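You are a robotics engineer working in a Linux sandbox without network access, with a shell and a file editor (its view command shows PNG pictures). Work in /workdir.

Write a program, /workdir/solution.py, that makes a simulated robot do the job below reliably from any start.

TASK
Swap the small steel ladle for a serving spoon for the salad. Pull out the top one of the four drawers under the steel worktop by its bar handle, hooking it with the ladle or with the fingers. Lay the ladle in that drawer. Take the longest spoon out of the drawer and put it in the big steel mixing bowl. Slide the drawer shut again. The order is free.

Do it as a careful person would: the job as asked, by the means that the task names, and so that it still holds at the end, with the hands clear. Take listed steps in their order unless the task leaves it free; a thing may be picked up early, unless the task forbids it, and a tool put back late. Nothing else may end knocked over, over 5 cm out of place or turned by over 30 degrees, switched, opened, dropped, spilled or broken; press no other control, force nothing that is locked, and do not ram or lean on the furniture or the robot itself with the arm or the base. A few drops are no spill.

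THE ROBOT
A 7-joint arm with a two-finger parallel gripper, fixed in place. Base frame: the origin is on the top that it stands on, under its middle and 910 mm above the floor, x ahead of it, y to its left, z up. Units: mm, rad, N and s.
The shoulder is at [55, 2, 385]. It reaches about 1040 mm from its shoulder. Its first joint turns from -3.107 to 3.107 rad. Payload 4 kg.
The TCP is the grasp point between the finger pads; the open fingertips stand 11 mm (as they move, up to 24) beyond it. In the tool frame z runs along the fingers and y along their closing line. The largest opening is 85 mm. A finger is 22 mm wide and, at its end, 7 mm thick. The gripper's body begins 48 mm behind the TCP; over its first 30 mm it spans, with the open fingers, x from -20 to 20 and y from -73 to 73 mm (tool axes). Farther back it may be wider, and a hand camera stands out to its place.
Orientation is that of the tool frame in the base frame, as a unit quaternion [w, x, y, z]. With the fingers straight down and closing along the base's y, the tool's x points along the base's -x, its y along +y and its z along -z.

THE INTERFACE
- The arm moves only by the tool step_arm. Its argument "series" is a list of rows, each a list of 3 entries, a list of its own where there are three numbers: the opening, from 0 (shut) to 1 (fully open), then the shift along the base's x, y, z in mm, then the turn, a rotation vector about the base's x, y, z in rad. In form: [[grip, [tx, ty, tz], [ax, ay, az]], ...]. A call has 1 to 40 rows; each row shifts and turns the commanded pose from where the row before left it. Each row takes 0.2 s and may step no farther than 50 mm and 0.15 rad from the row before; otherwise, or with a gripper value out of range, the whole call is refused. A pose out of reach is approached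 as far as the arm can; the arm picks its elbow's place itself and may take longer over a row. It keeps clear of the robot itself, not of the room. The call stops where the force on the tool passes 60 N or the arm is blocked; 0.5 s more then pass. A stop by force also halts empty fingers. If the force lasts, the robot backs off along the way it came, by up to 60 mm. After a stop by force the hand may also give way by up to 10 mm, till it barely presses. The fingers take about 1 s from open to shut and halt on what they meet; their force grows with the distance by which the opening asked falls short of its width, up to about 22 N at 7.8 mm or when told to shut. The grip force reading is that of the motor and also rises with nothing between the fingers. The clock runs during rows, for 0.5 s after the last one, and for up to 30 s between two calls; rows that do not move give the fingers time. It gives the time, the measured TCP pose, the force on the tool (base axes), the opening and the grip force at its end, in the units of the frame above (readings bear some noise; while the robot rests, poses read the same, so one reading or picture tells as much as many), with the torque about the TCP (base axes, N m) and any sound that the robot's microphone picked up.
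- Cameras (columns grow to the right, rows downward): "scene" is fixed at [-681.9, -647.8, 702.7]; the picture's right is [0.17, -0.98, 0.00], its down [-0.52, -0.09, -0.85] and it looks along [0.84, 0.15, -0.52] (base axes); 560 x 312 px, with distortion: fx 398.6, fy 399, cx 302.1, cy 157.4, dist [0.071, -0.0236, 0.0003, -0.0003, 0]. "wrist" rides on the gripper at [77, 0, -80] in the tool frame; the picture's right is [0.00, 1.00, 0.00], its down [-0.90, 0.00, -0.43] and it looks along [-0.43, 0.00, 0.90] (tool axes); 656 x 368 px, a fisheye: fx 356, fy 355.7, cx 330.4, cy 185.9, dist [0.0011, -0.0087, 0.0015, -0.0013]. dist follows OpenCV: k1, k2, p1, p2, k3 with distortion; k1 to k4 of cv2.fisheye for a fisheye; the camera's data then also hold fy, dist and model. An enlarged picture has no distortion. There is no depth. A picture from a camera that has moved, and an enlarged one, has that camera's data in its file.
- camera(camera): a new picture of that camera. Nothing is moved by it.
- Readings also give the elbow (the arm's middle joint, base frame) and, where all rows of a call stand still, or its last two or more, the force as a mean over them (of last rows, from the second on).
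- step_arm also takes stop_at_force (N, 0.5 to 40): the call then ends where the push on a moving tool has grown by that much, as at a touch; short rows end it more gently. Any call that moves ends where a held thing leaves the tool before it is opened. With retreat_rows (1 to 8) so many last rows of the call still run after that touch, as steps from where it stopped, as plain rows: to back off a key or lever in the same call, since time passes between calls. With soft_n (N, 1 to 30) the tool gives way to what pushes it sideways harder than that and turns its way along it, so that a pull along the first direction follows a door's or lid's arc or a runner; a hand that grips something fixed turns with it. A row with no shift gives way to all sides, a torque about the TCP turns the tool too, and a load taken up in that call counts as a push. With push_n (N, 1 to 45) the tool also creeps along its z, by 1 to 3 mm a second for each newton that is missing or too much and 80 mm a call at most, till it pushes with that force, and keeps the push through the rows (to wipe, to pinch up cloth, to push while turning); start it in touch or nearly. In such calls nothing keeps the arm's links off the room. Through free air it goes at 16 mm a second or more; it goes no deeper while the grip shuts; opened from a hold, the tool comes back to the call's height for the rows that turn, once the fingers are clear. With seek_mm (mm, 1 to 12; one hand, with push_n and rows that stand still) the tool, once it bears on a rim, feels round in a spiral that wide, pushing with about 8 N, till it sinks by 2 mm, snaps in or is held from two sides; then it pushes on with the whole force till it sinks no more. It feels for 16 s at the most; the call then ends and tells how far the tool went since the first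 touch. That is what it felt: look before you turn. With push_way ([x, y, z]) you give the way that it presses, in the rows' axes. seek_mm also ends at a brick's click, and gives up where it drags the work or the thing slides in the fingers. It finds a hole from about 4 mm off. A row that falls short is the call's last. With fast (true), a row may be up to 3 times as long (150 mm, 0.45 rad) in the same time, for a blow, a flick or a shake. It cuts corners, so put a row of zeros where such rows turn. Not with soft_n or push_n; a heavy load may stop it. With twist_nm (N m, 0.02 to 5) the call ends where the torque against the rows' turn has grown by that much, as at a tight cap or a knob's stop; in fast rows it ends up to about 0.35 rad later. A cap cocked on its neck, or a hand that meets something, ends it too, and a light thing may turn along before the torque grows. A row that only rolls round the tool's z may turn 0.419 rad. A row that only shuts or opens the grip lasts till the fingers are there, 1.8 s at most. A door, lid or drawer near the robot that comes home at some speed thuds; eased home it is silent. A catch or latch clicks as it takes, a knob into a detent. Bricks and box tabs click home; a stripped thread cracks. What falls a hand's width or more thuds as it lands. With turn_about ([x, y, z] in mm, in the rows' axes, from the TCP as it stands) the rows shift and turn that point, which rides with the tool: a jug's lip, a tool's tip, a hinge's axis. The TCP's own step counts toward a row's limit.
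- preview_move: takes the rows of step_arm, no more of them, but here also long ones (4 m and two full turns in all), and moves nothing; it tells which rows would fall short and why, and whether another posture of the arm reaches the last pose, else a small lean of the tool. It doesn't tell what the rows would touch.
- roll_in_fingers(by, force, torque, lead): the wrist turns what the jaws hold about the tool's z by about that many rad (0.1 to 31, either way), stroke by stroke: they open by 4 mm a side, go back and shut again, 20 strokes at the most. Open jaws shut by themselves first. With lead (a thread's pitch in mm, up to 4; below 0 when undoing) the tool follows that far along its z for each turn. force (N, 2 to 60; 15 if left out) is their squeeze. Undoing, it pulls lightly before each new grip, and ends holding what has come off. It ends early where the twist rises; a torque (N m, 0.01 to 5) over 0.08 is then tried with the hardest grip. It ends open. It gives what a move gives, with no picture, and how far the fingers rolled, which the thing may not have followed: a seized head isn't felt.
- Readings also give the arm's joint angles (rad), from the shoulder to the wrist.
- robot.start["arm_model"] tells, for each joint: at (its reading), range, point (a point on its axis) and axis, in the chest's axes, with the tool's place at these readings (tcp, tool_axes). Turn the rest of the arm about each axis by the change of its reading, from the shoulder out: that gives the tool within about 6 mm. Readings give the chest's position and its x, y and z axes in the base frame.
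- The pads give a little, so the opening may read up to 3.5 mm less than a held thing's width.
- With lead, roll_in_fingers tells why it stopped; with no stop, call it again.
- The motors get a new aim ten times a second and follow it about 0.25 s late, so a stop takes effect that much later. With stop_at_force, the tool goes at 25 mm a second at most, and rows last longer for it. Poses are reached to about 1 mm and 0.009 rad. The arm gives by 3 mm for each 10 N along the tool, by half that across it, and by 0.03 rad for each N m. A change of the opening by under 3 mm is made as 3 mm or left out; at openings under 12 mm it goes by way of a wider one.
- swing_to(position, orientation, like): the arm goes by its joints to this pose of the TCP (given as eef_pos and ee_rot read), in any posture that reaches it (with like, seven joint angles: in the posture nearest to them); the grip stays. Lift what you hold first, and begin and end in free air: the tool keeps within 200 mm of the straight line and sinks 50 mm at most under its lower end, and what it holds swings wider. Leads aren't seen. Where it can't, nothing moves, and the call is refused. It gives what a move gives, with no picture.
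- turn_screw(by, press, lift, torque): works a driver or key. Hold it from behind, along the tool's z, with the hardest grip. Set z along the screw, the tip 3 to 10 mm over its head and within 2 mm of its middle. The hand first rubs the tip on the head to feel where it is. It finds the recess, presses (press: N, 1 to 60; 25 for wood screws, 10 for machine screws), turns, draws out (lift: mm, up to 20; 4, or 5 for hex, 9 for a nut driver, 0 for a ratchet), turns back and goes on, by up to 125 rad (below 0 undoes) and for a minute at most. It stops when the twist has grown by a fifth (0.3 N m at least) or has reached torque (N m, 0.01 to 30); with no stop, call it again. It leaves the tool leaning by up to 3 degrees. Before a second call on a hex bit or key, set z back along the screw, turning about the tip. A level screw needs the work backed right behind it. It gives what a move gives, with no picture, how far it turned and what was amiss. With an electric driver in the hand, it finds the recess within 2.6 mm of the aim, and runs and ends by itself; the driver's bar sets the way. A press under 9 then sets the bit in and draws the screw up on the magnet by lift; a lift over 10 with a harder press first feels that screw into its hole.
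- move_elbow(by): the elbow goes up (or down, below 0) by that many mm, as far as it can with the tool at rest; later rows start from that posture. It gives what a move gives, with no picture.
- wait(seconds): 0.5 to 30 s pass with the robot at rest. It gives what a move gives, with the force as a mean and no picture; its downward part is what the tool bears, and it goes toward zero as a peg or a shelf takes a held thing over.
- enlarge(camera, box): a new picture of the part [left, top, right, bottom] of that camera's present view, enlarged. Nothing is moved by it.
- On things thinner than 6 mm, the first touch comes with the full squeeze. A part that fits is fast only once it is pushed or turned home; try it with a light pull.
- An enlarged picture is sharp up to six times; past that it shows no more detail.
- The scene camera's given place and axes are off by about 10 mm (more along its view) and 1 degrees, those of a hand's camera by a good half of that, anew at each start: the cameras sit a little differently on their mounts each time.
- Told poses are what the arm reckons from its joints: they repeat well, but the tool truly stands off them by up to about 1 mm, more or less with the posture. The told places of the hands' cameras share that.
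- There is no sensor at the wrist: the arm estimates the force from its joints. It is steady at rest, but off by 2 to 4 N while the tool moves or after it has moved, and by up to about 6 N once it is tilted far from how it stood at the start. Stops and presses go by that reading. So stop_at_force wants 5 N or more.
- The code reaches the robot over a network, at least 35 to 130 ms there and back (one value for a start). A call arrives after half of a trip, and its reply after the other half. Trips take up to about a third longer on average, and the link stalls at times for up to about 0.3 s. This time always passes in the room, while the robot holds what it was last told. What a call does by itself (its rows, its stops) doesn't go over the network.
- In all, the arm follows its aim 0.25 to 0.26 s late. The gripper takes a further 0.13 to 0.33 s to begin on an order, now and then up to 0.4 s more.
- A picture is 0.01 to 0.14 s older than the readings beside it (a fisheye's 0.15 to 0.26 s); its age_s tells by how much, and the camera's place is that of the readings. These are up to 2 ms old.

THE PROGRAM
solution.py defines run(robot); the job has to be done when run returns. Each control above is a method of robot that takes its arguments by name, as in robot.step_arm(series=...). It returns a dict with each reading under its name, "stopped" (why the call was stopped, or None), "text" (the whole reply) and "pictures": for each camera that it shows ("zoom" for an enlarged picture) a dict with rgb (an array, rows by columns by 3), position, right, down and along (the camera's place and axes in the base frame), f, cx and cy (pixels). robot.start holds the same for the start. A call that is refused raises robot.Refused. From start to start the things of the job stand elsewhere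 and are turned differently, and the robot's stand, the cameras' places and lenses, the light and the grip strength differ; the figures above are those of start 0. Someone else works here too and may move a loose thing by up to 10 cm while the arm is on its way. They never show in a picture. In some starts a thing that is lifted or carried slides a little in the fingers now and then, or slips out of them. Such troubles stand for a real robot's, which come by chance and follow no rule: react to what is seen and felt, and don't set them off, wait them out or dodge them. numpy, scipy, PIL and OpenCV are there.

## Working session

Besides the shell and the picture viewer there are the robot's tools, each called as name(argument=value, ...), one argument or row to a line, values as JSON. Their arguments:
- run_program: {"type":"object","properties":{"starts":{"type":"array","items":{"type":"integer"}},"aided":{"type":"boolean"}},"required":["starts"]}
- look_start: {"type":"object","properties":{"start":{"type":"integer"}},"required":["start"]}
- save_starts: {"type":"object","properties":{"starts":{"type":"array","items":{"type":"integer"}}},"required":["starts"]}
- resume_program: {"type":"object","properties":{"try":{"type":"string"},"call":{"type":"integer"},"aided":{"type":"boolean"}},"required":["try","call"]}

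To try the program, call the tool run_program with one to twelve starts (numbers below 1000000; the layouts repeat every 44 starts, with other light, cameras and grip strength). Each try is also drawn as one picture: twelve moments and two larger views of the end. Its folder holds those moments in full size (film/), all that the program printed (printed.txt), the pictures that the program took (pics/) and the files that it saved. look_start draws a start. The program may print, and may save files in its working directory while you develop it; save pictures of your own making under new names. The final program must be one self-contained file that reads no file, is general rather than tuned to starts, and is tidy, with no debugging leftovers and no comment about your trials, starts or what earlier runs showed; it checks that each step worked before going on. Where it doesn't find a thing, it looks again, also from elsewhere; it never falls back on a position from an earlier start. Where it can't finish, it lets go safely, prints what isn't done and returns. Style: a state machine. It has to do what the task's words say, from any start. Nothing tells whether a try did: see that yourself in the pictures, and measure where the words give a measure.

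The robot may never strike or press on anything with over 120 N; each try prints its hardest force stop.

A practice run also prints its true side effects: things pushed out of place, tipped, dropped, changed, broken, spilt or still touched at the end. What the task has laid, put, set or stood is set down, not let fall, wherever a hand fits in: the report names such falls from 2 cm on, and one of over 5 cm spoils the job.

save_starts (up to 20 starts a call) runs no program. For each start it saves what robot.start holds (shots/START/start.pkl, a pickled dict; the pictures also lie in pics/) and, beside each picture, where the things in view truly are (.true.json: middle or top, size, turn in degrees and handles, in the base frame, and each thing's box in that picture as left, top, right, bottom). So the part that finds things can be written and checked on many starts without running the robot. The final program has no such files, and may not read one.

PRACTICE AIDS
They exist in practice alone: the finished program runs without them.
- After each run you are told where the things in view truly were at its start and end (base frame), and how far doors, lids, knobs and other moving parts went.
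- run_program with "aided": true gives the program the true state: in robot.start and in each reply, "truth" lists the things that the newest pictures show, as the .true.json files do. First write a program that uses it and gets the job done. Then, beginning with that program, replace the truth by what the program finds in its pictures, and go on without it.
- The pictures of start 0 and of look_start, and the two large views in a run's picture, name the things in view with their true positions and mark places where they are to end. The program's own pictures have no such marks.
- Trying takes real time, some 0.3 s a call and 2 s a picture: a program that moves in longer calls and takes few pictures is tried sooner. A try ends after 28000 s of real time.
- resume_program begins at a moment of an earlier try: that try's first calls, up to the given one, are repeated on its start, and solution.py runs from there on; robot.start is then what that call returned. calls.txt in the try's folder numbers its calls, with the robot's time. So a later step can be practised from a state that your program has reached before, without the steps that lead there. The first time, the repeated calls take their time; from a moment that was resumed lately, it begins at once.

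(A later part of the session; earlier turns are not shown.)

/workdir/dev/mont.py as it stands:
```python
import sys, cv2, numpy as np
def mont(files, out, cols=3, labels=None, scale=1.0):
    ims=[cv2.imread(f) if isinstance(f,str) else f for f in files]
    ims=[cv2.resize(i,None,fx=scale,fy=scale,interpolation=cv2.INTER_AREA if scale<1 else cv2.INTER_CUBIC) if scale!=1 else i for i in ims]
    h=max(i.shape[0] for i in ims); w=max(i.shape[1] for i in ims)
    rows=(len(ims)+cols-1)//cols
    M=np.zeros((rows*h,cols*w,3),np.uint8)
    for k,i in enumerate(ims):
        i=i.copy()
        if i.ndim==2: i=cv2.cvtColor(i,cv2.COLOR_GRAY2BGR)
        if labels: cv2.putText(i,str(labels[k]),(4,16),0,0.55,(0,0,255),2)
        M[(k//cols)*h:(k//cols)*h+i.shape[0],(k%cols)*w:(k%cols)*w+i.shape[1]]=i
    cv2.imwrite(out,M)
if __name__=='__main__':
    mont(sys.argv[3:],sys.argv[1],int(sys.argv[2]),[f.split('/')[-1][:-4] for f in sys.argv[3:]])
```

run_program(
  starts=[1068,1071,1072,1073,1074,1075,1076,1077,1078,1079,1080,1081],
)

```text
start 1068: the program ran to its end; ended at 418 s after 203 calls; force stops 0; side effects: none; picture: runs/065_start1068/film.png
truly, at the start (base frame, mm): top drawer middle [550.0, -127.0, -131.0], slid to 0.0 (shut 0.0, open 475.0); sauce ladle middle [454.0, -46.0, 30.0], turned -118.0 degrees; steel mixing bowl middle [832.0, -25.0, 63.0], turned -86.0 degrees
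truly, at the end (base frame, mm): top drawer middle [550.0, -127.0, -131.0], slid to 0.0 (shut 0.0, open 475.0); serving spoon middle [879.0, -66.0, 85.0], turned 140.0 degrees; steel mixing bowl middle [832.0, -25.0, 63.0], turned -86.0 degrees; toaster oven temperature dial middle [678.0, -323.0, 192.0], turned to 0.0 degrees (shut 0.0, open 270.0); toaster oven door middle [899.0, -337.0, 143.0], turned to -0.0 degrees (shut 0.0, open 88.0); toaster oven timer dial middle [678.0, -323.0, 94.0], turned to 0.0 degrees (shut 0.0, open 270.0)
truly, parts that move: top drawer slides from 0 (shut) to 475 (open) mm: 0 at the start, 0 to 461.6 on the way, 0 at the end; toaster oven temperature dial turns from 0 (shut) to 270 (open) degrees: 0 at the start, 0 to 0 on the way, 0 at the end; toaster oven timer dial turns from 0 (shut) to 270 (open) degrees: 0 at the start, 0 to 0 on the way, 0 at the end; toaster oven door turns from 0 (shut) to 88 (open) degrees: -0 at the start, -0 to -0 on the way, -0 at the end; second drawer slides from 0 (shut) to 475 (open) mm: 0 at the start, 0 to 0 on the way, 0 at the end; third drawer slides from 0 (shut) to 475 (open) mm: 0 at the start, 0 to 0 on the way, 0 at the end; induction hob heat dial turns from 210 (shut) to 0 (open) degrees: 210 at the start, 210 to 210 on the way, 210 at the end
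TAKE_LADLE: the ladle does not lie between the fingers as planned
Done.

start 1071: the program ran to its end; ended at 477 s after 214 calls; force stops 0; side effects: none; picture: runs/065_start1071/film.png
truly, at the start (base frame, mm): top drawer middle [550.0, -127.0, -131.0], slid to 0.0 (shut 0.0, open 475.0); sauce ladle middle [520.0, -28.0, 30.0], turned 111.0 degrees; steel mixing bowl middle [804.0, -100.0, 63.0], turned 87.0 degrees; toaster oven temperature dial middle [678.0, -323.0, 192.0], turned to 0.0 degrees (shut 0.0, open 270.0)
truly, at the end (base frame, mm): top drawer middle [550.0, -127.0, -131.0], slid to 0.0 (shut 0.0, open 475.0); serving spoon middle [833.0, -152.0, 84.0], turned 121.0 degrees; steel mixing bowl middle [804.0, -100.0, 63.0], turned 87.0 degrees; toaster oven temperature dial middle [678.0, -323.0, 192.0], turned to 0.0 degrees (shut 0.0, open 270.0); toaster oven door middle [899.0, -337.0, 143.0], turned to -0.0 degrees (shut 0.0, open 88.0); toaster oven timer dial middle [678.0, -323.0, 94.0], turned to 0.0 degrees (shut 0.0, open 270.0)
truly, parts that move: top drawer slides from 0 (shut) to 475 (open) mm: 0 at the start, 0 to 463.6 on the way, 0 at the end; toaster oven temperature dial turns from 0 (shut) to 270 (open) degrees: 0 at the start, 0 to 0 on the way, 0 at the end; toaster oven timer dial turns from 0 (shut) to 270 (open) degrees: 0 at the start, 0 to 0 on the way, 0 at the end; toaster oven door turns from 0 (shut) to 88 (open) degrees: -0 at the start, -0 to -0 on the way, -0 at the end; second drawer slides from 0 (shut) to 475 (open) mm: 0 at the start, 0 to 0 on the way, 0 at the end; third drawer slides from 0 (shut) to 475 (open) mm: 0 at the start, 0 to 0 on the way, 0 at the end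; induction hob heat dial turns from 210 (shut) to 0 (open) degrees: 210 at the start, 210 to 210 on the way, 210 at the end
LAY_LADLE: the ladle has left the fingers
Done.

start 1072: the program ran to its end; ended at 349 s after 168 calls; force stops 0; side effects: none; picture: runs/065_start1072/film.png
truly, at the start (base frame, mm): top drawer middle [514.0, -334.0, -131.0], slid to 0.0 (shut 0.0, open 475.0); sauce ladle middle [575.0, -616.0, 30.0], turned 173.0 degrees; steel mixing bowl middle [286.0, -138.0, 63.0], turned -105.0 degrees
truly, at the end (base frame, mm): top drawer middle [514.0, -334.0, -131.0], slid to 0.0 (shut 0.0, open 475.0); serving spoon middle [298.0, -72.0, 87.0], turned -99.0 degrees; steel mixing bowl middle [286.0, -138.0, 63.0], turned -105.0 degrees; toaster oven door middle [416.0, 61.0, 143.0], turned to -0.0 degrees (shut 0.0, open 88.0); toaster oven temperature dial middle [562.0, -105.0, 192.0], turned to 0.0 degrees (shut 0.0, open 270.0); toaster oven timer dial middle [562.0, -105.0, 94.0], turned to 0.0 degrees (shut 0.0, open 270.0)
truly, parts that move: top drawer slides from 0 (shut) to 475 (open) mm: 0 at the start, 0 to 430 on the way, 0 at the end; toaster oven temperature dial turns from 0 (shut) to 270 (open) degrees: 0 at the start, 0 to 0 on the way, 0 at the end; toaster oven door turns from 0 (shut) to 88 (open) degrees: -0 at the start, -0 to -0 on the way, -0 at the end; toaster oven timer dial turns from 0 (shut) to 270 (open) degrees: 0 at the start, 0 to 0 on the way, 0 at the end; second drawer slides from 0 (shut) to 475 (open) mm: 0 at the start, 0 to 0 on the way, 0 at the end; third drawer slides from 0 (shut) to 475 (open) mm: 0 at the start, 0 to 0 on the way, 0 at the end; induction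 hob heat dial turns from 210 (shut) to 0 (open) degrees: 210 at the start, 210 to 210 on the way, 210 at the end
Done.

start 1073: the program ran to its end; ended at 353 s after 169 calls; force stops 0; side effects: none; picture: runs/065_start1073/film.png
truly, at the start (base frame, mm): top drawer middle [370.0, 479.0, -131.0], slid to 0.0 (shut 0.0, open 475.0); sauce ladle middle [588.0, 493.0, 30.0], turned 173.0 degrees; steel mixing bowl middle [228.0, 289.0, 63.0], turned -135.0 degrees
truly, at the end (base frame, mm): top drawer middle [370.0, 479.0, -131.0], slid to 0.0 (shut 0.0, open 475.0); serving spoon middle [167.0, 310.0, 86.0], turned -20.0 degrees; steel mixing bowl middle [228.0, 289.0, 63.0], turned -135.0 degrees; toaster oven temperature dial middle [141.0, 526.0, 192.0], turned to 0.0 degrees (shut 0.0, open 270.0); toaster oven door middle [-25.0, 381.0, 143.0], turned to -0.0 degrees (shut 0.0, open 88.0); toaster oven timer dial middle [141.0, 526.0, 94.0], turned to 0.0 degrees (shut 0.0, open 270.0)
truly, parts that move: top drawer slides from 0 (shut) to 475 (open) mm: 0 at the start, 0 to 469.3 on the way, 0 at the end; toaster oven temperature dial turns from 0 (shut) to 270 (open) degrees: 0 at the start, 0 to 0 on the way, 0 at the end; toaster oven door turns from 0 (shut) to 88 (open) degrees: -0 at the start, -0 to -0 on the way, -0 at the end; toaster oven timer dial turns from 0 (shut) to 270 (open) degrees: 0 at the start, 0 to 0 on the way, 0 at the end; second drawer slides from 0 (shut) to 475 (open) mm: 0 at the start, 0 to 0 on the way, 0 at the end; third drawer slides from 0 (shut) to 475 (open) mm: 0 at the start, 0 to 0 on the way, 0 at the end
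Done.

start 1074: the program ran to its end; ended at 463 s after 222 calls; force stops 0; side effects: none; picture: runs/065_start1074/film.png
truly, at the start (base frame, mm): top drawer middle [585.0, -405.0, -131.0], slid to 0.0 (shut 0.0, open 475.0); sauce ladle middle [676.0, -588.0, 30.0], turned -10.0 degrees; steel mixing bowl middle [431.0, -375.0, 63.0], turned -45.0 degrees
truly, at the end (base frame, mm): serving spoon middle [476.0, -338.0, 84.0], turned -141.0 degrees; steel mixing bowl middle [431.0, -375.0, 63.0], turned -45.0 degrees; toaster oven temperature dial middle [632.0, -176.0, 192.0], turned to 0.0 degrees (shut 0.0, open 270.0); toaster oven timer dial middle [632.0, -176.0, 94.0], turned to 0.0 degrees (shut 0.0, open 270.0); toaster oven door middle [487.0, -10.0, 143.0], turned to -0.0 degrees (shut 0.0, open 88.0)
truly, parts that move: top drawer slides from 0 (shut) to 475 (open) mm: 0 at the start, 0 to 357.3 on the way, 0 at the end; toaster oven temperature dial turns from 0 (shut) to 270 (open) degrees: 0 at the start, 0 to 0 on the way, 0 at the end; toaster oven door turns from 0 (shut) to 88 (open) degrees: -0 at the start, -0 to -0 on the way, -0 at the end; toaster oven timer dial turns from 0 (shut) to 270 (open) degrees: 0 at the start, 0 to 0 on the way, 0 at the end; second drawer slides from 0 (shut) to 475 (open) mm: 0 at the start, 0 to 0 on the way, 0 at the end; third drawer slides from 0 (shut) to 475 (open) mm: 0 at the start, 0 to 0 on the way, 0 at the end
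TAKE_LADLE: the ladle does not lie between the fingers as planned
LAY_LADLE: the ladle has left the fingers
Done.

start 1075: the program ran to its end; ended at 357 s after 169 calls; force stops 0; side effects: none; picture: runs/065_start1075/film.png
truly, at the start (base frame, mm): top drawer middle [650.0, -127.0, -131.0], slid to 0.0 (shut 0.0, open 475.0); sauce ladle middle [528.0, -73.0, 30.0], turned -40.0 degrees; steel mixing bowl middle [895.0, -19.0, 63.0], turned -168.0 degrees
truly, at the end (base frame, mm): top drawer middle [650.0, -127.0, -131.0], slid to 0.0 (shut 0.0, open 475.0); serving spoon middle [946.0, -50.0, 84.0], turned 152.0 degrees; steel mixing bowl middle [895.0, -19.0, 63.0], turned -168.0 degrees; toaster oven temperature dial middle [778.0, -323.0, 192.0], turned to 0.0 degrees (shut 0.0, open 270.0); toaster oven timer dial middle [778.0, -323.0, 94.0], turned to 0.0 degrees (shut 0.0, open 270.0); toaster oven door middle [999.0, -337.0, 143.0], turned to -0.0 degrees (shut 0.0, open 88.0)
truly, parts that move: top drawer slides from 0 (shut) to 475 (open) mm: 0 at the start, 0 to 452.7 on the way, 0 at the end; toaster oven temperature dial turns from 0 (shut) to 270 (open) degrees: 0 at the start, 0 to 0 on the way, 0 at the end; toaster oven timer dial turns from 0 (shut) to 270 (open) degrees: 0 at the start, 0 to 0 on the way, 0 at the end; toaster oven door turns from 0 (shut) to 88 (open) degrees: -0 at the start, -0 to -0 on the way, -0 at the end; second drawer slides from 0 (shut) to 475 (open) mm: 0 at the start, 0 to 0 on the way, 0 at the end; third drawer slides from 0 (shut) to 475 (open) mm: 0 at the start, 0 to 0 on the way, 0 at the end; induction hob heat dial turns from 210 (shut) to 0 (open) degrees: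 210 at the start, 210 to 210 on the way, 210 at the end
Done.

start 1076: the program ran to its end; ended at 409 s after 182 calls; force stops 0; side effects: none; picture: runs/065_start1076/film.png
truly, at the start (base frame, mm): top drawer middle [650.0, 77.0, -131.0], slid to 0.0 (shut 0.0, open 475.0); sauce ladle middle [792.0, 22.0, 30.0], turned -41.0 degrees; steel mixing bowl middle [520.0, -10.0, 63.0], turned 0.0 degrees; toaster oven door middle [301.0, 287.0, 143.0], turned to -0.0 degrees (shut 0.0, open 88.0)
truly, at the end (base frame, mm): top drawer middle [650.0, 77.0, -131.0], slid to 0.0 (shut 0.0, open 475.0); serving spoon middle [530.0, -66.0, 83.0], turned 97.0 degrees; steel mixing bowl middle [520.0, -10.0, 63.0], turned 0.0 degrees; toaster oven temperature dial middle [522.0, 273.0, 192.0], turned to 0.0 degrees (shut 0.0, open 270.0); toaster oven timer dial middle [522.0, 273.0, 94.0], turned to 0.0 degrees (shut 0.0, open 270.0); toaster oven door middle [301.0, 287.0, 143.0], turned to -0.0 degrees (shut 0.0, open 88.0)
truly, parts that move: top drawer slides from 0 (shut) to 475 (open) mm: 0 at the start, 0 to 402.4 on the way, 0 at the end; toaster oven door turns from 0 (shut) to 88 (open) degrees: -0 at the start, -0 to -0 on the way, -0 at the end; toaster oven temperature dial turns from 0 (shut) to 270 (open) degrees: 0 at the start, 0 to 0 on the way, 0 at the end; toaster oven timer dial turns from 0 (shut) to 270 (open) degrees: 0 at the start, 0 to 0 on the way, 0 at the end; second drawer slides from 0 (shut) to 475 (open) mm: 0 at the start, 0 to 0 on the way, 0 at the end; third drawer slides from 0 (shut) to 475 (open) mm: 0 at the start, 0 to 0 on the way, 0 at the end
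Done.

start 1077: the program ran to its end; ended at 341 s after 168 calls; force stops 0; side effects: none; picture: runs/065_start1077/film.png
truly, at the start (base frame, mm): top drawer middle [370.0, 549.0, -131.0], slid to 0.0 (shut 0.0, open 475.0); sauce ladle middle [634.0, 602.0, 30.0], turned -142.0 degrees; steel mixing bowl middle [147.0, 279.0, 67.0], turned -68.0 degrees
truly, at the end (base frame, mm): top drawer middle [370.0, 549.0, -131.0], slid to 0.0 (shut 0.0, open 475.0); serving spoon middle [114.0, 240.0, 91.0], turned 54.0 degrees; steel mixing bowl middle [145.0, 281.0, 66.0], turned -64.0 degrees; toaster oven door middle [-25.0, 451.0, 143.0], turned to -0.0 degrees (shut 0.0, open 88.0); toaster oven temperature dial middle [141.0, 597.0, 192.0], turned to 0.0 degrees (shut 0.0, open 270.0)
truly, parts that move: top drawer slides from 0 (shut) to 475 (open) mm: 0 at the start, 0 to 467.2 on the way, 0 at the end; toaster oven temperature dial turns from 0 (shut) to 270 (open) degrees: 0 at the start, 0 to 0 on the way, 0 at the end; toaster oven door turns from 0 (shut) to 88 (open) degrees: -0 at the start, -0 to -0 on the way, -0 at the end; toaster oven timer dial turns from 0 (shut) to 270 (open) degrees: 0 at the start, 0 to 0 on the way, 0 at the end; second drawer slides from 0 (shut) to 475 (open) mm: 0 at the start, 0 to 0 on the way, 0 at the end; third drawer slides from 0 (shut) to 475 (open) mm: 0 at the start, 0 to 0 on the way, 0 at the end
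Done.

start 1078: the program ran to its end; ended at 347 s after 171 calls; force stops 0; side effects: none; picture: runs/065_start1078/film.png
truly, at the start (base frame, mm): top drawer middle [441.0, 549.0, -131.0], slid to 0.0 (shut 0.0, open 475.0); sauce ladle middle [561.0, 562.0, 30.0], turned 143.0 degrees; steel mixing bowl middle [240.0, 330.0, 63.0], turned -83.0 degrees
truly, at the end (base frame, mm): top drawer middle [441.0, 549.0, -131.0], slid to -0.0 (shut 0.0, open 475.0); serving spoon middle [176.0, 329.0, 86.0], turned 1.0 degrees; steel mixing bowl middle [240.0, 330.0, 63.0], turned -83.0 degrees; toaster oven door middle [45.0, 451.0, 143.0], turned to -0.0 degrees (shut 0.0, open 88.0); toaster oven temperature dial middle [211.0, 597.0, 192.0], turned to 0.0 degrees (shut 0.0, open 270.0)
truly, parts that move: top drawer slides from 0 (shut) to 475 (open) mm: 0 at the start, 0 to 393.2 on the way, -0 at the end; toaster oven temperature dial turns from 0 (shut) to 270 (open) degrees: 0 at the start, 0 to 0 on the way, 0 at the end; toaster oven door turns from 0 (shut) to 88 (open) degrees: -0 at the start, -0 to -0 on the way, -0 at the end; toaster oven timer dial turns from 0 (shut) to 270 (open) degrees: 0 at the start, 0 to 0 on the way, 0 at the end; second drawer slides from 0 (shut) to 475 (open) mm: 0 at the start, 0 to 0 on the way, 0 at the end; third drawer slides from 0 (shut) to 475 (open) mm: 0 at the start, 0 to 0 on the way, 0 at the end; induction hob heat dial turns from 210 (shut) to 0 (open) degrees: 210 at the start, 210 to 210 on the way, 210 at the end
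Done.

start 1079: the program ran to its end; ended at 359 s after 172 calls; force stops 0; side effects: none; picture: runs/065_start1079/film.png
truly, at the start (base frame, mm): top drawer middle [479.0, -370.0, -131.0], slid to 0.0 (shut 0.0, open 475.0); sauce ladle middle [495.0, -519.0, 30.0], turned -141.0 degrees; steel mixing bowl middle [310.0, -173.0, 63.0], turned -146.0 degrees; toaster oven door middle [381.0, 25.0, 143.0], turned to -0.0 degrees (shut 0.0, open 88.0); toaster oven temperature dial middle [526.0, -141.0, 192.0], turned to 0.0 degrees (shut 0.0, open 270.0)
truly, at the end (base frame, mm): top drawer middle [479.0, -370.0, -131.0], slid to 0.0 (shut 0.0, open 475.0); serving spoon middle [275.0, -87.0, 97.0], turned -68.0 degrees; steel mixing bowl middle [310.0, -173.0, 63.0], turned -146.0 degrees; toaster oven temperature dial middle [526.0, -141.0, 192.0], turned to 0.0 degrees (shut 0.0, open 270.0); toaster oven door middle [381.0, 25.0, 143.0], turned to -0.0 degrees (shut 0.0, open 88.0); toaster oven timer dial middle [526.0, -141.0, 94.0], turned to 0.0 degrees (shut 0.0, open 270.0)
truly, parts that move: top drawer slides from 0 (shut) to 475 (open) mm: 0 at the start, 0 to 380.4 on the way, 0 at the end; toaster oven door turns from 0 (shut) to 88 (open) degrees: -0 at the start, -0 to -0 on the way, -0 at the end; toaster oven temperature dial turns from 0 (shut) to 270 (open) degrees: 0 at the start, 0 to 0 on the way, 0 at the end; toaster oven timer dial turns from 0 (shut) to 270 (open) degrees: 0 at the start, 0 to 0 on the way, 0 at the end; second drawer slides from 0 (shut) to 475 (open) mm: 0 at the start, 0 to 0 on the way, 0 at the end; third drawer slides from 0 (shut) to 475 (open) mm: 0 at the start,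 0 to 0 on the way, 0 at the end; induction hob heat dial turns from 210 (shut) to 0 (open) degrees: 210 at the start, 210 to 210 on the way, 210 at the end
Done.

start 1080: the program ran to its end; ended at 339 s after 171 calls; force stops 0; side effects: none; picture: runs/065_start1080/film.png
truly, at the start (base frame, mm): top drawer middle [549.0, 370.0, -131.0], slid to 0.0 (shut 0.0, open 475.0); sauce ladle middle [419.0, 303.0, 30.0], turned 46.0 degrees; steel mixing bowl middle [594.0, 588.0, 63.0], turned -48.0 degrees
truly, at the end (base frame, mm): top drawer middle [549.0, 370.0, -131.0], slid to 0.0 (shut 0.0, open 475.0); serving spoon middle [642.0, 618.0, 83.0], turned -160.0 degrees; steel mixing bowl middle [594.0, 588.0, 63.0], turned -48.0 degrees; toaster oven temperature dial middle [779.0, 323.0, 192.0], turned to 0.0 degrees (shut 0.0, open 270.0); toaster oven timer dial middle [779.0, 323.0, 94.0], turned to 0.0 degrees (shut 0.0, open 270.0)
truly, parts that move: top drawer slides from 0 (shut) to 475 (open) mm: 0 at the start, 0 to 396.8 on the way, 0 at the end; toaster oven temperature dial turns from 0 (shut) to 270 (open) degrees: 0 at the start, 0 to 0 on the way, 0 at the end; toaster oven timer dial turns from 0 (shut) to 270 (open) degrees: 0 at the start, 0 to 0 on the way, 0 at the end; toaster oven door turns from 0 (shut) to 88 (open) degrees: -0 at the start, -0 to -0 on the way, -0 at the end; second drawer slides from 0 (shut) to 475 (open) mm: 0 at the start, 0 to 0 on the way, 0 at the end; third drawer slides from 0 (shut) to 475 (open) mm: 0 at the start, 0 to 0 on the way, 0 at the end
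Done.

start 1081: the program ran to its end; ended at 371 s after 171 calls; force stops 0; side effects: none; picture: runs/065_start1081/film.png
truly, at the start (base frame, mm): top drawer middle [650.0, 127.0, -131.0], slid to 0.0 (shut 0.0, open 475.0); sauce ladle middle [864.0, -55.0, 30.0], turned 173.0 degrees; steel mixing bowl middle [309.0, 130.0, 63.0], turned -177.0 degrees
truly, at the end (base frame, mm): top drawer middle [650.0, 127.0, -131.0], slid to 0.0 (shut 0.0, open 475.0); serving spoon middle [257.0, 173.0, 87.0], turned -40.0 degrees; steel mixing bowl middle [309.0, 130.0, 63.0], turned -177.0 degrees; toaster oven door middle [301.0, 337.0, 143.0], turned to -0.0 degrees (shut 0.0, open 88.0); toaster oven temperature dial middle [522.0, 323.0, 192.0], turned to 0.0 degrees (shut 0.0, open 270.0)
truly, parts that move: top drawer slides from 0 (shut) to 475 (open) mm: 0 at the start, 0 to 456.3 on the way, 0 at the end; toaster oven temperature dial turns from 0 (shut) to 270 (open) degrees: 0 at the start, 0 to 0 on the way, 0 at the end; toaster oven door turns from 0 (shut) to 88 (open) degrees: -0 at the start, -0 to -0 on the way, -0 at the end; toaster oven timer dial turns from 0 (shut) to 270 (open) degrees: 0 at the start, 0 to 0 on the way, 0 at the end; second drawer slides from 0 (shut) to 475 (open) mm: 0 at the start, 0 to 0 on the way, 0 at the end; third drawer slides from 0 (shut) to 475 (open) mm: 0 at the start, 0 to 0 on the way, 0 at the end; induction hob heat dial turns from 210 (shut) to 0 (open) degrees: 210 at the start, 210 to 210 on the way, 210 at the end
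Done.
```

```bash
cd /workdir && cat dev/ends.py; OMP_NUM_THREADS=1 timeout 500 python dev/ends.py '065_*'
```

```text
"""ends.py glob: for each try, the picture after laying the ladle and the last picture"""
import sys,glob; sys.path.insert(0,'/workdir/dev')
from mont import mont
ims=[];lab=[]
for d in sorted(glob.glob('/workdir/runs/'+sys.argv[1])):
    Z=sorted(glob.glob(d+'/pics/*zoom.png')); ims+=[Z[-4],Z[-1]]; lab+=[d.split('start')[1],'end']
mont(ims,'/workdir/dev/m.png',8,lab,.33)
```

View /workdir/dev/m.png

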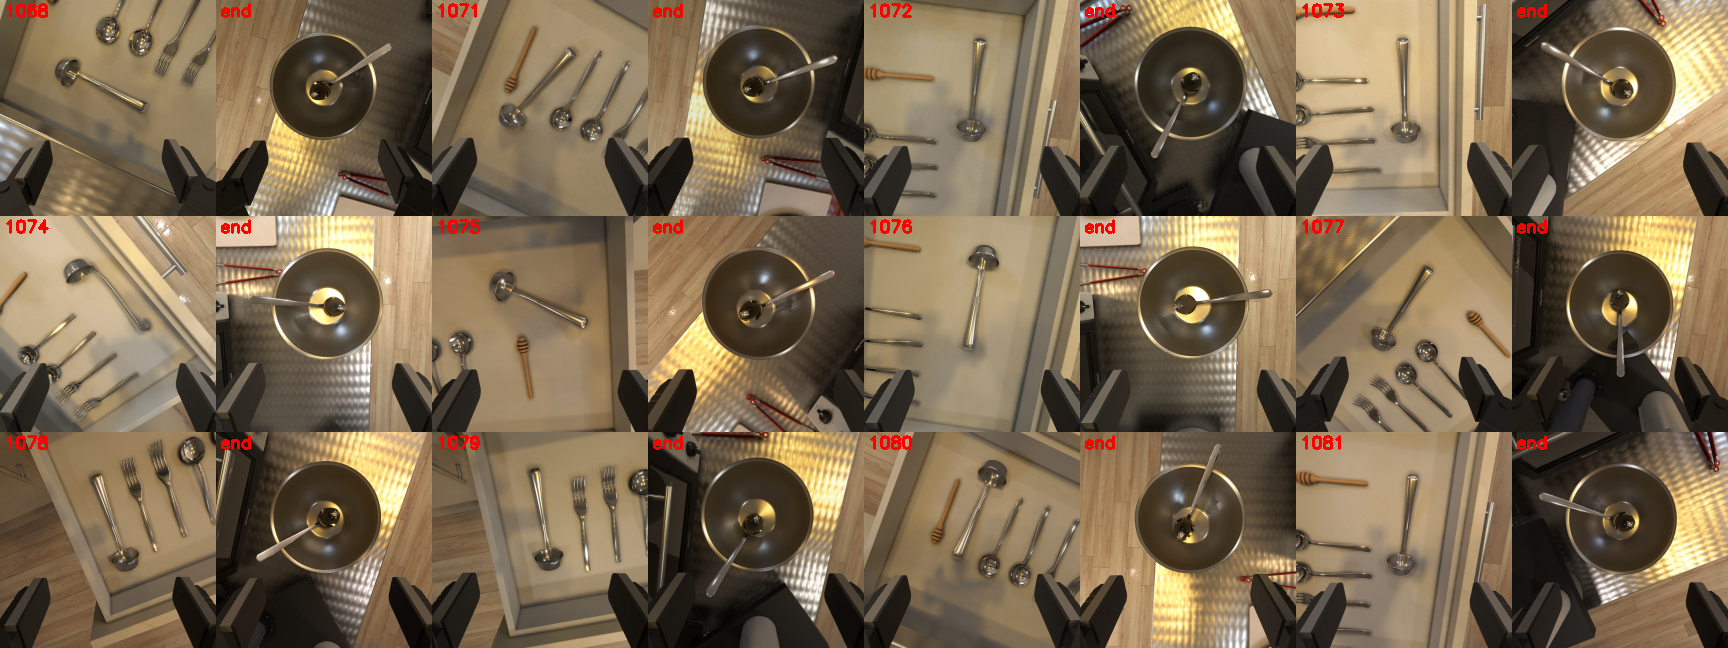

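View /workdir/runs/065_start1079/film.png

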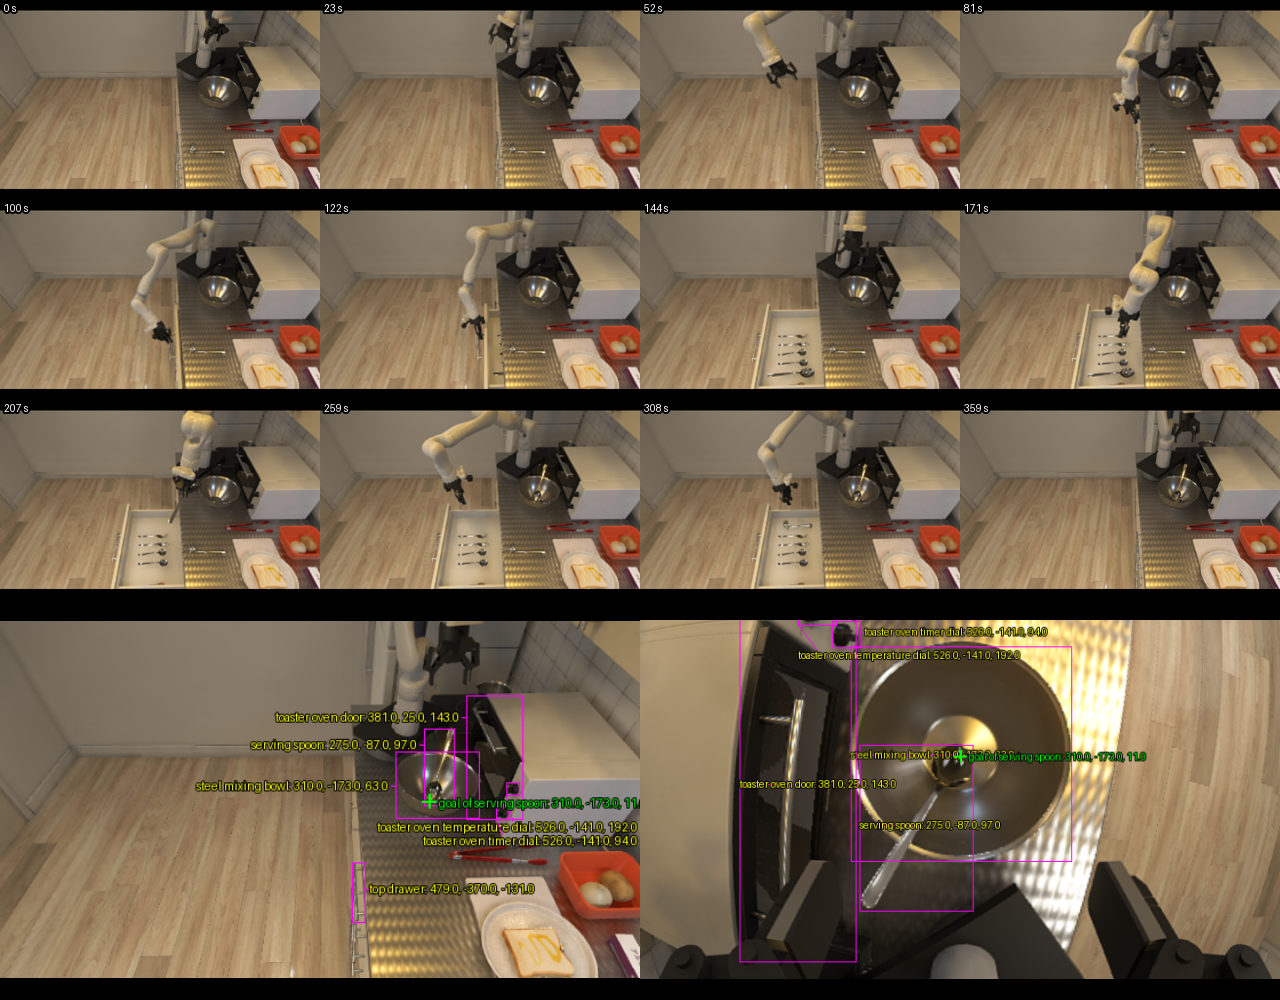

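run_program(
  starts=[1082,1083,1084,1085,1086,1087,1088,1089,1090,1091,1092,1093],
)

```text
start 1082: the program ran to its end; ended at 465 s after 218 calls; force stops 0; side effects: none; picture: runs/066_start1082/film.png
truly, at the start (base frame, mm): top drawer middle [650.0, 127.0, -131.0], slid to 0.0 (shut 0.0, open 475.0); sauce ladle middle [756.0, 15.0, 30.0], turned -55.0 degrees; steel mixing bowl middle [325.0, 65.0, 63.0], turned -141.0 degrees
truly, at the end (base frame, mm): top drawer middle [650.0, 127.0, -131.0], slid to 0.0 (shut 0.0, open 475.0); serving spoon middle [292.0, 120.0, 85.0], turned -61.0 degrees; steel mixing bowl middle [325.0, 65.0, 63.0], turned -141.0 degrees; toaster oven door middle [301.0, 337.0, 143.0], turned to -0.0 degrees (shut 0.0, open 88.0); toaster oven temperature dial middle [522.0, 323.0, 192.0], turned to 0.0 degrees (shut 0.0, open 270.0)
truly, parts that move: top drawer slides from 0 (shut) to 475 (open) mm: 0 at the start, 0 to 451.3 on the way, 0 at the end; toaster oven temperature dial turns from 0 (shut) to 270 (open) degrees: 0 at the start, 0 to 0 on the way, 0 at the end; toaster oven door turns from 0 (shut) to 88 (open) degrees: -0 at the start, -0 to -0 on the way, -0 at the end; toaster oven timer dial turns from 0 (shut) to 270 (open) degrees: 0 at the start, 0 to 0 on the way, 0 at the end; second drawer slides from 0 (shut) to 475 (open) mm: 0 at the start, 0 to 0 on the way, 0 at the end; third drawer slides from 0 (shut) to 475 (open) mm: 0 at the start, 0 to 0 on the way, 0 at the end; induction hob heat dial turns from 210 (shut) to 0 (open) degrees: 210 at the start, 210 to 210 on the way, 210 at the end
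TAKE_LADLE: the ladle does not lie between the fingers as planned
TAKE_LADLE: the ladle has left the fingers
Done.

start 1083: the program ran to its end; ended at 400 s after 194 calls; force stops 0; side effects: none; picture: runs/066_start1083/film.png
truly, at the start (base frame, mm): top drawer middle [549.0, -370.0, -131.0], slid to 0.0 (shut 0.0, open 475.0); sauce ladle middle [610.0, -581.0, 30.0], turned 112.0 degrees; steel mixing bowl middle [327.0, -301.0, 63.0], turned -43.0 degrees
truly, at the end (base frame, mm): top drawer middle [549.0, -370.0, -131.0], slid to 0.0 (shut 0.0, open 475.0); serving spoon middle [359.0, -244.0, 86.0], turned -121.0 degrees; steel mixing bowl middle [327.0, -301.0, 63.0], turned -43.0 degrees; toaster oven temperature dial middle [597.0, -140.0, 192.0], turned to 0.0 degrees (shut 0.0, open 270.0); toaster oven door middle [451.0, 25.0, 143.0], turned to -0.0 degrees (shut 0.0, open 88.0)
truly, parts that move: top drawer slides from 0 (shut) to 475 (open) mm: 0 at the start, 0 to 397.9 on the way, 0 at the end; toaster oven temperature dial turns from 0 (shut) to 270 (open) degrees: 0 at the start, 0 to 0 on the way, 0 at the end; toaster oven door turns from 0 (shut) to 88 (open) degrees: -0 at the start, -0 to -0 on the way, -0 at the end; toaster oven timer dial turns from 0 (shut) to 270 (open) degrees: 0 at the start, 0 to 0 on the way, 0 at the end; second drawer slides from 0 (shut) to 475 (open) mm: 0 at the start, 0 to 0 on the way, 0 at the end; third drawer slides from 0 (shut) to 475 (open) mm: 0 at the start, 0 to 0 on the way, 0 at the end
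TAKE_LADLE: the ladle does not lie between the fingers as planned
Done.

start 1084: the program ran to its end; ended at 358 s after 174 calls; force stops 0; side effects: none; picture: runs/066_start1084/film.png
truly, at the start (base frame, mm): top drawer middle [-77.0, 600.0, -131.0], slid to 0.0 (shut 0.0, open 475.0); sauce ladle middle [24.0, 898.0, 30.0], turned -16.0 degrees; steel mixing bowl middle [51.0, 571.0, 63.0], turned -89.0 degrees
truly, at the end (base frame, mm): top drawer middle [-77.0, 600.0, -131.0], slid to 0.0 (shut 0.0, open 475.0); serving spoon middle [-12.0, 570.0, 85.0], turned 2.0 degrees; steel mixing bowl middle [51.0, 571.0, 63.0], turned -89.0 degrees; toaster oven temperature dial middle [-273.0, 471.0, 192.0], turned to 0.0 degrees (shut 0.0, open 270.0)
truly, parts that move: top drawer slides from 0 (shut) to 475 (open) mm: 0 at the start, 0 to 452.4 on the way, 0 at the end; toaster oven temperature dial turns from 0 (shut) to 270 (open) degrees: 0 at the start, 0 to 0 on the way, 0 at the end; toaster oven door turns from 0 (shut) to 88 (open) degrees: -0 at the start, -0 to -0 on the way, -0 at the end; toaster oven timer dial turns from 0 (shut) to 270 (open) degrees: 0 at the start, 0 to 0 on the way, 0 at the end; second drawer slides from 0 (shut) to 475 (open) mm: 0 at the start, 0 to 0 on the way, 0 at the end; third drawer slides from 0 (shut) to 475 (open) mm: 0 at the start, 0 to 0 on the way, 0 at the end
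Done.

start 1085: the program ran to its end; ended at 406 s after 191 calls; force stops 0; side effects: none; picture: runs/066_start1085/film.png
truly, at the start (base frame, mm): top drawer middle [650.0, 127.0, -131.0], slid to 0.0 (shut 0.0, open 475.0); sauce ladle middle [965.0, 9.0, 30.0], turned -140.0 degrees; steel mixing bowl middle [520.0, 40.0, 63.0], turned 0.0 degrees; toaster oven temperature dial middle [522.0, 323.0, 192.0], turned to 0.0 degrees (shut 0.0, open 270.0); toaster oven timer dial middle [522.0, 323.0, 94.0], turned to 0.0 degrees (shut 0.0, open 270.0); tongs middle [600.0, 301.0, 15.0], turned 91.0 degrees
truly, at the end (base frame, mm): top drawer middle [650.0, 127.0, -131.0], slid to 0.0 (shut 0.0, open 475.0); serving spoon middle [575.0, 29.0, 83.0], turned 157.0 degrees; steel mixing bowl middle [520.0, 40.0, 63.0], turned 0.0 degrees; toaster oven temperature dial middle [522.0, 323.0, 192.0], turned to 0.0 degrees (shut 0.0, open 270.0); toaster oven timer dial middle [522.0, 323.0, 94.0], turned to 0.0 degrees (shut 0.0, open 270.0); toaster oven door middle [301.0, 337.0, 143.0], turned to -0.0 degrees (shut 0.0, open 88.0)
truly, parts that move: top drawer slides from 0 (shut) to 475 (open) mm: 0 at the start, 0 to 455.9 on the way, 0 at the end; toaster oven temperature dial turns from 0 (shut) to 270 (open) degrees: 0 at the start, 0 to 0 on the way, 0 at the end; toaster oven timer dial turns from 0 (shut) to 270 (open) degrees: 0 at the start, 0 to 0 on the way, 0 at the end; toaster oven door turns from 0 (shut) to 88 (open) degrees: -0 at the start, -0 to -0 on the way, -0 at the end; second drawer slides from 0 (shut) to 475 (open) mm: 0 at the start, 0 to 0 on the way, 0 at the end; third drawer slides from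 0 (shut) to 475 (open) mm: 0 at the start, 0 to 0 on the way, 0 at the end
Done.

start 1086: the program ran to its end; ended at 414 s after 193 calls; force stops 0; side effects: none; picture: runs/066_start1086/film.png
truly, at the start (base frame, mm): top drawer middle [229.0, 408.0, -131.0], slid to 0.0 (shut 0.0, open 475.0); sauce ladle middle [478.0, 498.0, 30.0], turned 87.0 degrees; steel mixing bowl middle [272.0, 276.0, 63.0], turned -140.0 degrees; toaster oven temperature dial middle [-1.0, 455.0, 192.0], turned to 0.0 degrees (shut 0.0, open 270.0); toaster oven timer dial middle [-1.0, 455.0, 94.0], turned to 0.0 degrees (shut 0.0, open 270.0)
truly, at the end (base frame, mm): top drawer middle [229.0, 408.0, -131.0], slid to -0.0 (shut 0.0, open 475.0); serving spoon middle [226.0, 309.0, 83.0], turned -22.0 degrees; steel mixing bowl middle [272.0, 276.0, 63.0], turned -140.0 degrees; toaster oven temperature dial middle [-1.0, 455.0, 192.0], turned to 0.0 degrees (shut 0.0, open 270.0); toaster oven timer dial middle [-1.0, 455.0, 94.0], turned to 0.0 degrees (shut 0.0, open 270.0)
truly, parts that move: top drawer slides from 0 (shut) to 475 (open) mm: 0 at the start, 0 to 467.2 on the way, -0 at the end; toaster oven temperature dial turns from 0 (shut) to 270 (open) degrees: 0 at the start, 0 to 0 on the way, 0 at the end; toaster oven timer dial turns from 0 (shut) to 270 (open) degrees: 0 at the start, 0 to 0 on the way, 0 at the end; toaster oven door turns from 0 (shut) to 88 (open) degrees: -0 at the start, -0 to -0 on the way, -0 at the end; second drawer slides from 0 (shut) to 475 (open) mm: 0 at the start, 0 to 0 on the way, 0 at the end; third drawer slides from 0 (shut) to 475 (open) mm: 0 at the start, 0 to 0 on the way, 0 at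 the end
TAKE_LADLE: the ladle does not lie between the fingers as planned
Done.

start 1087: the program ran to its end; ended at 450 s after 212 calls; force stops 0; side effects: none; picture: runs/066_start1087/film.png
truly, at the start (base frame, mm): sauce ladle middle [608.0, 529.0, 30.0], turned -138.0 degrees; steel mixing bowl middle [339.0, 396.0, 63.0], turned 45.0 degrees; toaster oven temperature dial middle [141.0, 597.0, 192.0], turned to 0.0 degrees (shut 0.0, open 270.0)
truly, at the end (base frame, mm): serving spoon middle [285.0, 425.0, 85.0], turned -29.0 degrees; steel mixing bowl middle [339.0, 396.0, 63.0], turned 45.0 degrees; toaster oven temperature dial middle [141.0, 597.0, 192.0], turned to 0.0 degrees (shut 0.0, open 270.0); toaster oven timer dial middle [141.0, 597.0, 94.0], turned to 0.0 degrees (shut 0.0, open 270.0); toaster oven door middle [-25.0, 451.0, 143.0], turned to -0.0 degrees (shut 0.0, open 88.0)
truly, parts that move: toaster oven temperature dial turns from 0 (shut) to 270 (open) degrees: 0 at the start, 0 to 0 on the way, 0 at the end; top drawer slides from 0 (shut) to 475 (open) mm: 0 at the start, 0 to 466.1 on the way, 0 at the end; toaster oven door turns from 0 (shut) to 88 (open) degrees: -0 at the start, -0 to -0 on the way, -0 at the end; toaster oven timer dial turns from 0 (shut) to 270 (open) degrees: 0 at the start, 0 to 0 on the way, 0 at the end; second drawer slides from 0 (shut) to 475 (open) mm: 0 at the start, 0 to 0 on the way, 0 at the end; third drawer slides from 0 (shut) to 475 (open) mm: 0 at the start, 0 to 0 on the way, 0 at the end
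TAKE_LADLE: the fingers met something on their way down
LAY_LADLE: the ladle has left the fingers
Done.

start 1088: the program ran to its end; ended at 353 s after 164 calls; force stops 0; side effects: none; picture: runs/066_start1088/film.png
truly, at the start (base frame, mm): top drawer middle [585.0, -405.0, -131.0], slid to 0.0 (shut 0.0, open 475.0); sauce ladle middle [560.0, -595.0, 30.0], turned -109.0 degrees; steel mixing bowl middle [340.0, -289.0, 63.0], turned 35.0 degrees
truly, at the end (base frame, mm): top drawer middle [585.0, -405.0, -131.0], slid to -0.0 (shut 0.0, open 475.0); serving spoon middle [371.0, -234.0, 86.0], turned -118.0 degrees; steel mixing bowl middle [340.0, -289.0, 63.0], turned 35.0 degrees; toaster oven temperature dial middle [632.0, -176.0, 192.0], turned to 0.0 degrees (shut 0.0, open 270.0); toaster oven door middle [487.0, -10.0, 143.0], turned to -0.0 degrees (shut 0.0, open 88.0)
truly, parts that move: top drawer slides from 0 (shut) to 475 (open) mm: 0 at the start, 0 to 356.9 on the way, -0 at the end; toaster oven temperature dial turns from 0 (shut) to 270 (open) degrees: 0 at the start, 0 to 0 on the way, 0 at the end; toaster oven door turns from 0 (shut) to 88 (open) degrees: -0 at the start, -0 to -0 on the way, -0 at the end; toaster oven timer dial turns from 0 (shut) to 270 (open) degrees: 0 at the start, 0 to 0 on the way, 0 at the end; second drawer slides from 0 (shut) to 475 (open) mm: 0 at the start, 0 to 0 on the way, 0 at the end; third drawer slides from 0 (shut) to 475 (open) mm: 0 at the start, 0 to 0 on the way, 0 at the end; induction hob heat dial turns from 210 (shut) to 0 (open) degrees: 210 at the start, 210 to 210 on the way, 210 at the end
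Done.

start 1089: the program ran to its end; ended at 340 s after 167 calls; force stops 0; side effects: none; picture: runs/066_start1089/film.png
truly, at the start (base frame, mm): top drawer middle [299.0, 479.0, -131.0], slid to 0.0 (shut 0.0, open 475.0); sauce ladle middle [458.0, 584.0, 30.0], turned 61.0 degrees; steel mixing bowl middle [173.0, 225.0, 65.0], turned -144.0 degrees
truly, at the end (base frame, mm): top drawer middle [299.0, 478.0, -131.0], slid to 0.0 (shut 0.0, open 475.0); serving spoon middle [118.0, 247.0, 91.0], turned -15.0 degrees; steel mixing bowl middle [179.0, 235.0, 66.0], turned -146.0 degrees; toaster oven temperature dial middle [70.0, 526.0, 192.0], turned to 0.0 degrees (shut 0.0, open 270.0); toaster oven door middle [-96.0, 381.0, 143.0], turned to -0.0 degrees (shut 0.0, open 88.0)
truly, parts that move: top drawer slides from 0 (shut) to 475 (open) mm: 0 at the start, 0 to 466.2 on the way, 0 at the end; toaster oven temperature dial turns from 0 (shut) to 270 (open) degrees: 0 at the start, 0 to 0 on the way, 0 at the end; toaster oven timer dial turns from 0 (shut) to 270 (open) degrees: 0 at the start, 0 to 0 on the way, 0 at the end; toaster oven door turns from 0 (shut) to 88 (open) degrees: -0 at the start, -0 to -0 on the way, -0 at the end; second drawer slides from 0 (shut) to 475 (open) mm: 0 at the start, 0 to 0 on the way, 0 at the end; third drawer slides from 0 (shut) to 475 (open) mm: 0 at the start, 0 to 0 on the way, 0 at the end
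Done.

start 1090: the program ran to its end; ended at 402 s after 196 calls; force stops 0; side effects: none; picture: runs/066_start1090/film.png
truly, at the start (base frame, mm): top drawer middle [549.0, -370.0, -131.0], slid to 0.0 (shut 0.0, open 475.0); sauce ladle middle [593.0, -602.0, 30.0], turned 23.0 degrees; steel mixing bowl middle [333.0, -227.0, 63.0], turned 156.0 degrees; toaster oven temperature dial middle [597.0, -141.0, 192.0], turned to 0.0 degrees (shut 0.0, open 270.0); toaster oven timer dial middle [597.0, -141.0, 94.0], turned to 0.0 degrees (shut 0.0, open 270.0); toaster oven door middle [451.0, 25.0, 143.0], turned to -0.0 degrees (shut 0.0, open 88.0)
truly, at the end (base frame, mm): serving spoon middle [364.0, -173.0, 85.0], turned -118.0 degrees; steel mixing bowl middle [333.0, -227.0, 63.0], turned 156.0 degrees; toaster oven temperature dial middle [597.0, -141.0, 192.0], turned to 0.0 degrees (shut 0.0, open 270.0); toaster oven door middle [451.0, 25.0, 143.0], turned to -0.0 degrees (shut 0.0, open 88.0)
truly, parts that move: top drawer slides from 0 (shut) to 475 (open) mm: 0 at the start, 0 to 397.8 on the way, -0 at the end; toaster oven temperature dial turns from 0 (shut) to 270 (open) degrees: 0 at the start, 0 to 0 on the way, 0 at the end; toaster oven timer dial turns from 0 (shut) to 270 (open) degrees: 0 at the start, 0 to 0 on the way, 0 at the end; toaster oven door turns from 0 (shut) to 88 (open) degrees: -0 at the start, -0 to -0 on the way, -0 at the end; second drawer slides from 0 (shut) to 475 (open) mm: 0 at the start, 0 to 0 on the way, 0 at the end; third drawer slides from 0 (shut) to 475 (open) mm: 0 at the start, 0 to 0 on the way, 0 at the end; induction hob heat dial turns from 210 (shut) to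 0 (open) degrees: 210 at the start, 210 to 210 on the way, 210 at the end
LAY_LADLE: the ladle has left the fingers
Done.

start 1091: the program ran to its end; ended at 384 s after 177 calls; force stops 0; side effects: none; picture: runs/066_start1091/film.png
truly, at the start (base frame, mm): top drawer middle [550.0, -127.0, -131.0], slid to 0.0 (shut 0.0, open 475.0); sauce ladle middle [455.0, 28.0, 30.0], turned -12.0 degrees; steel mixing bowl middle [853.0, -141.0, 63.0], turned 119.0 degrees
truly, at the end (base frame, mm): top drawer middle [550.0, -127.0, -131.0], slid to 0.0 (shut 0.0, open 475.0); serving spoon middle [899.0, -183.0, 85.0], turned 140.0 degrees; steel mixing bowl middle [853.0, -141.0, 63.0], turned 119.0 degrees; toaster oven temperature dial middle [678.0, -323.0, 192.0], turned to 0.0 degrees (shut 0.0, open 270.0); toaster oven door middle [899.0, -337.0, 143.0], turned to -0.0 degrees (shut 0.0, open 88.0); toaster oven timer dial middle [678.0, -323.0, 94.0], turned to 0.0 degrees (shut 0.0, open 270.0); toaster oven middle [860.0, -497.0, 130.0], turned 180.0 degrees; tongs middle [600.0, -301.0, 15.0], turned -89.0 degrees
truly, parts that move: top drawer slides from 0 (shut) to 475 (open) mm: 0 at the start, 0 to 464.3 on the way, 0 at the end; toaster oven temperature dial turns from 0 (shut) to 270 (open) degrees: 0 at the start, 0 to 0 on the way, 0 at the end; toaster oven timer dial turns from 0 (shut) to 270 (open) degrees: 0 at the start, 0 to 0 on the way, 0 at the end; toaster oven door turns from 0 (shut) to 88 (open) degrees: -0 at the start, -0 to -0 on the way, -0 at the end; second drawer slides from 0 (shut) to 475 (open) mm: 0 at the start, 0 to 0 on the way, 0 at the end; third drawer slides from 0 (shut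) to 475 (open) mm: 0 at the start, 0 to 0 on the way, 0 at the end; induction hob heat dial turns from 210 (shut) to 0 (open) degrees: 210 at the start, 210 to 210 on the way, 210 at the end
Done.

start 1092: the program ran to its end; ended at 1381 s after 458 calls; force stops 0; side effects: none; picture: runs/066_start1092/film.png
truly, at the start (base frame, mm): top drawer middle [650.0, 127.0, -131.0], slid to 0.0 (shut 0.0, open 475.0); sauce ladle middle [762.0, 57.0, 30.0], turned -141.0 degrees; steel mixing bowl middle [520.0, 40.0, 63.0], turned 0.0 degrees
truly, at the end (base frame, mm): serving spoon middle [499.0, 95.0, 84.0], turned -70.0 degrees; steel mixing bowl middle [520.0, 40.0, 63.0], turned 0.0 degrees; toaster oven temperature dial middle [522.0, 323.0, 192.0], turned to 0.0 degrees (shut 0.0, open 270.0); toaster oven timer dial middle [522.0, 323.0, 94.0], turned to 0.0 degrees (shut 0.0, open 270.0); toaster oven door middle [301.0, 337.0, 143.0], turned to -0.0 degrees (shut 0.0, open 88.0)
truly, parts that move: top drawer slides from 0 (shut) to 475 (open) mm: 0 at the start, 0 to 455.5 on the way, 0 at the end; toaster oven temperature dial turns from 0 (shut) to 270 (open) degrees: 0 at the start, 0 to 0 on the way, 0 at the end; toaster oven door turns from 0 (shut) to 88 (open) degrees: -0 at the start, -0 to -0 on the way, -0 at the end; toaster oven timer dial turns from 0 (shut) to 270 (open) degrees: 0 at the start, 0 to 0 on the way, 0 at the end; second drawer slides from 0 (shut) to 475 (open) mm: 0 at the start, 0 to 0 on the way, 0 at the end; third drawer slides from 0 (shut) to 475 (open) mm: 0 at the start, 0 to 0 on the way, 0 at the end
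LAY_LADLE: the ladle has left the fingers
TAKE_LADLE: the ladle has left the fingers
TAKE_LADLE: the ladle is out of reach
TAKE_LADLE: the ladle is not to be seen
TAKE_LADLE: the ladle is not to be seen
TAKE_LADLE: the ladle is not to be seen
Not done: the ladle is not laid in the drawer.

start 1093: the program ran to its end; ended at 387 s after 176 calls; force stops 0; side effects: none; picture: runs/066_start1093/film.png
truly, at the start (base frame, mm): top drawer middle [750.0, 127.0, -131.0], slid to 0.0 (shut 0.0, open 475.0); sauce ladle middle [959.0, 45.0, 30.0], turned 150.0 degrees; steel mixing bowl middle [448.0, 31.0, 63.0], turned -79.0 degrees; toaster oven temperature dial middle [622.0, 323.0, 192.0], turned to 0.0 degrees (shut 0.0, open 270.0); toaster oven door middle [401.0, 337.0, 143.0], turned to -0.0 degrees (shut 0.0, open 88.0); toaster oven timer dial middle [622.0, 323.0, 94.0], turned to 0.0 degrees (shut 0.0, open 270.0); tongs middle [700.0, 301.0, 15.0], turned 91.0 degrees
truly, at the end (base frame, mm): top drawer middle [750.0, 127.0, -131.0], slid to 0.0 (shut 0.0, open 475.0); serving spoon middle [449.0, 89.0, 84.0], turned -89.0 degrees; steel mixing bowl middle [448.0, 31.0, 63.0], turned -79.0 degrees; toaster oven door middle [401.0, 337.0, 143.0], turned to -0.0 degrees (shut 0.0, open 88.0); toaster oven temperature dial middle [622.0, 323.0, 192.0], turned to 0.0 degrees (shut 0.0, open 270.0)
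truly, parts that move: top drawer slides from 0 (shut) to 475 (open) mm: 0 at the start, 0 to 370.2 on the way, 0 at the end; toaster oven temperature dial turns from 0 (shut) to 270 (open) degrees: 0 at the start, 0 to 0 on the way, 0 at the end; toaster oven door turns from 0 (shut) to 88 (open) degrees: -0 at the start, -0 to -0 on the way, -0 at the end; toaster oven timer dial turns from 0 (shut) to 270 (open) degrees: 0 at the start, 0 to 0 on the way, 0 at the end; second drawer slides from 0 (shut) to 475 (open) mm: 0 at the start, 0 to 0 on the way, 0 at the end; third drawer slides from 0 (shut) to 475 (open) mm: 0 at the start, 0 to 0 on the way, 0 at the end; induction hob heat dial turns from 210 (shut) to 0 (open) degrees: 210 at the start, 210 to 210 on the way, 210 at the end
Done.
```

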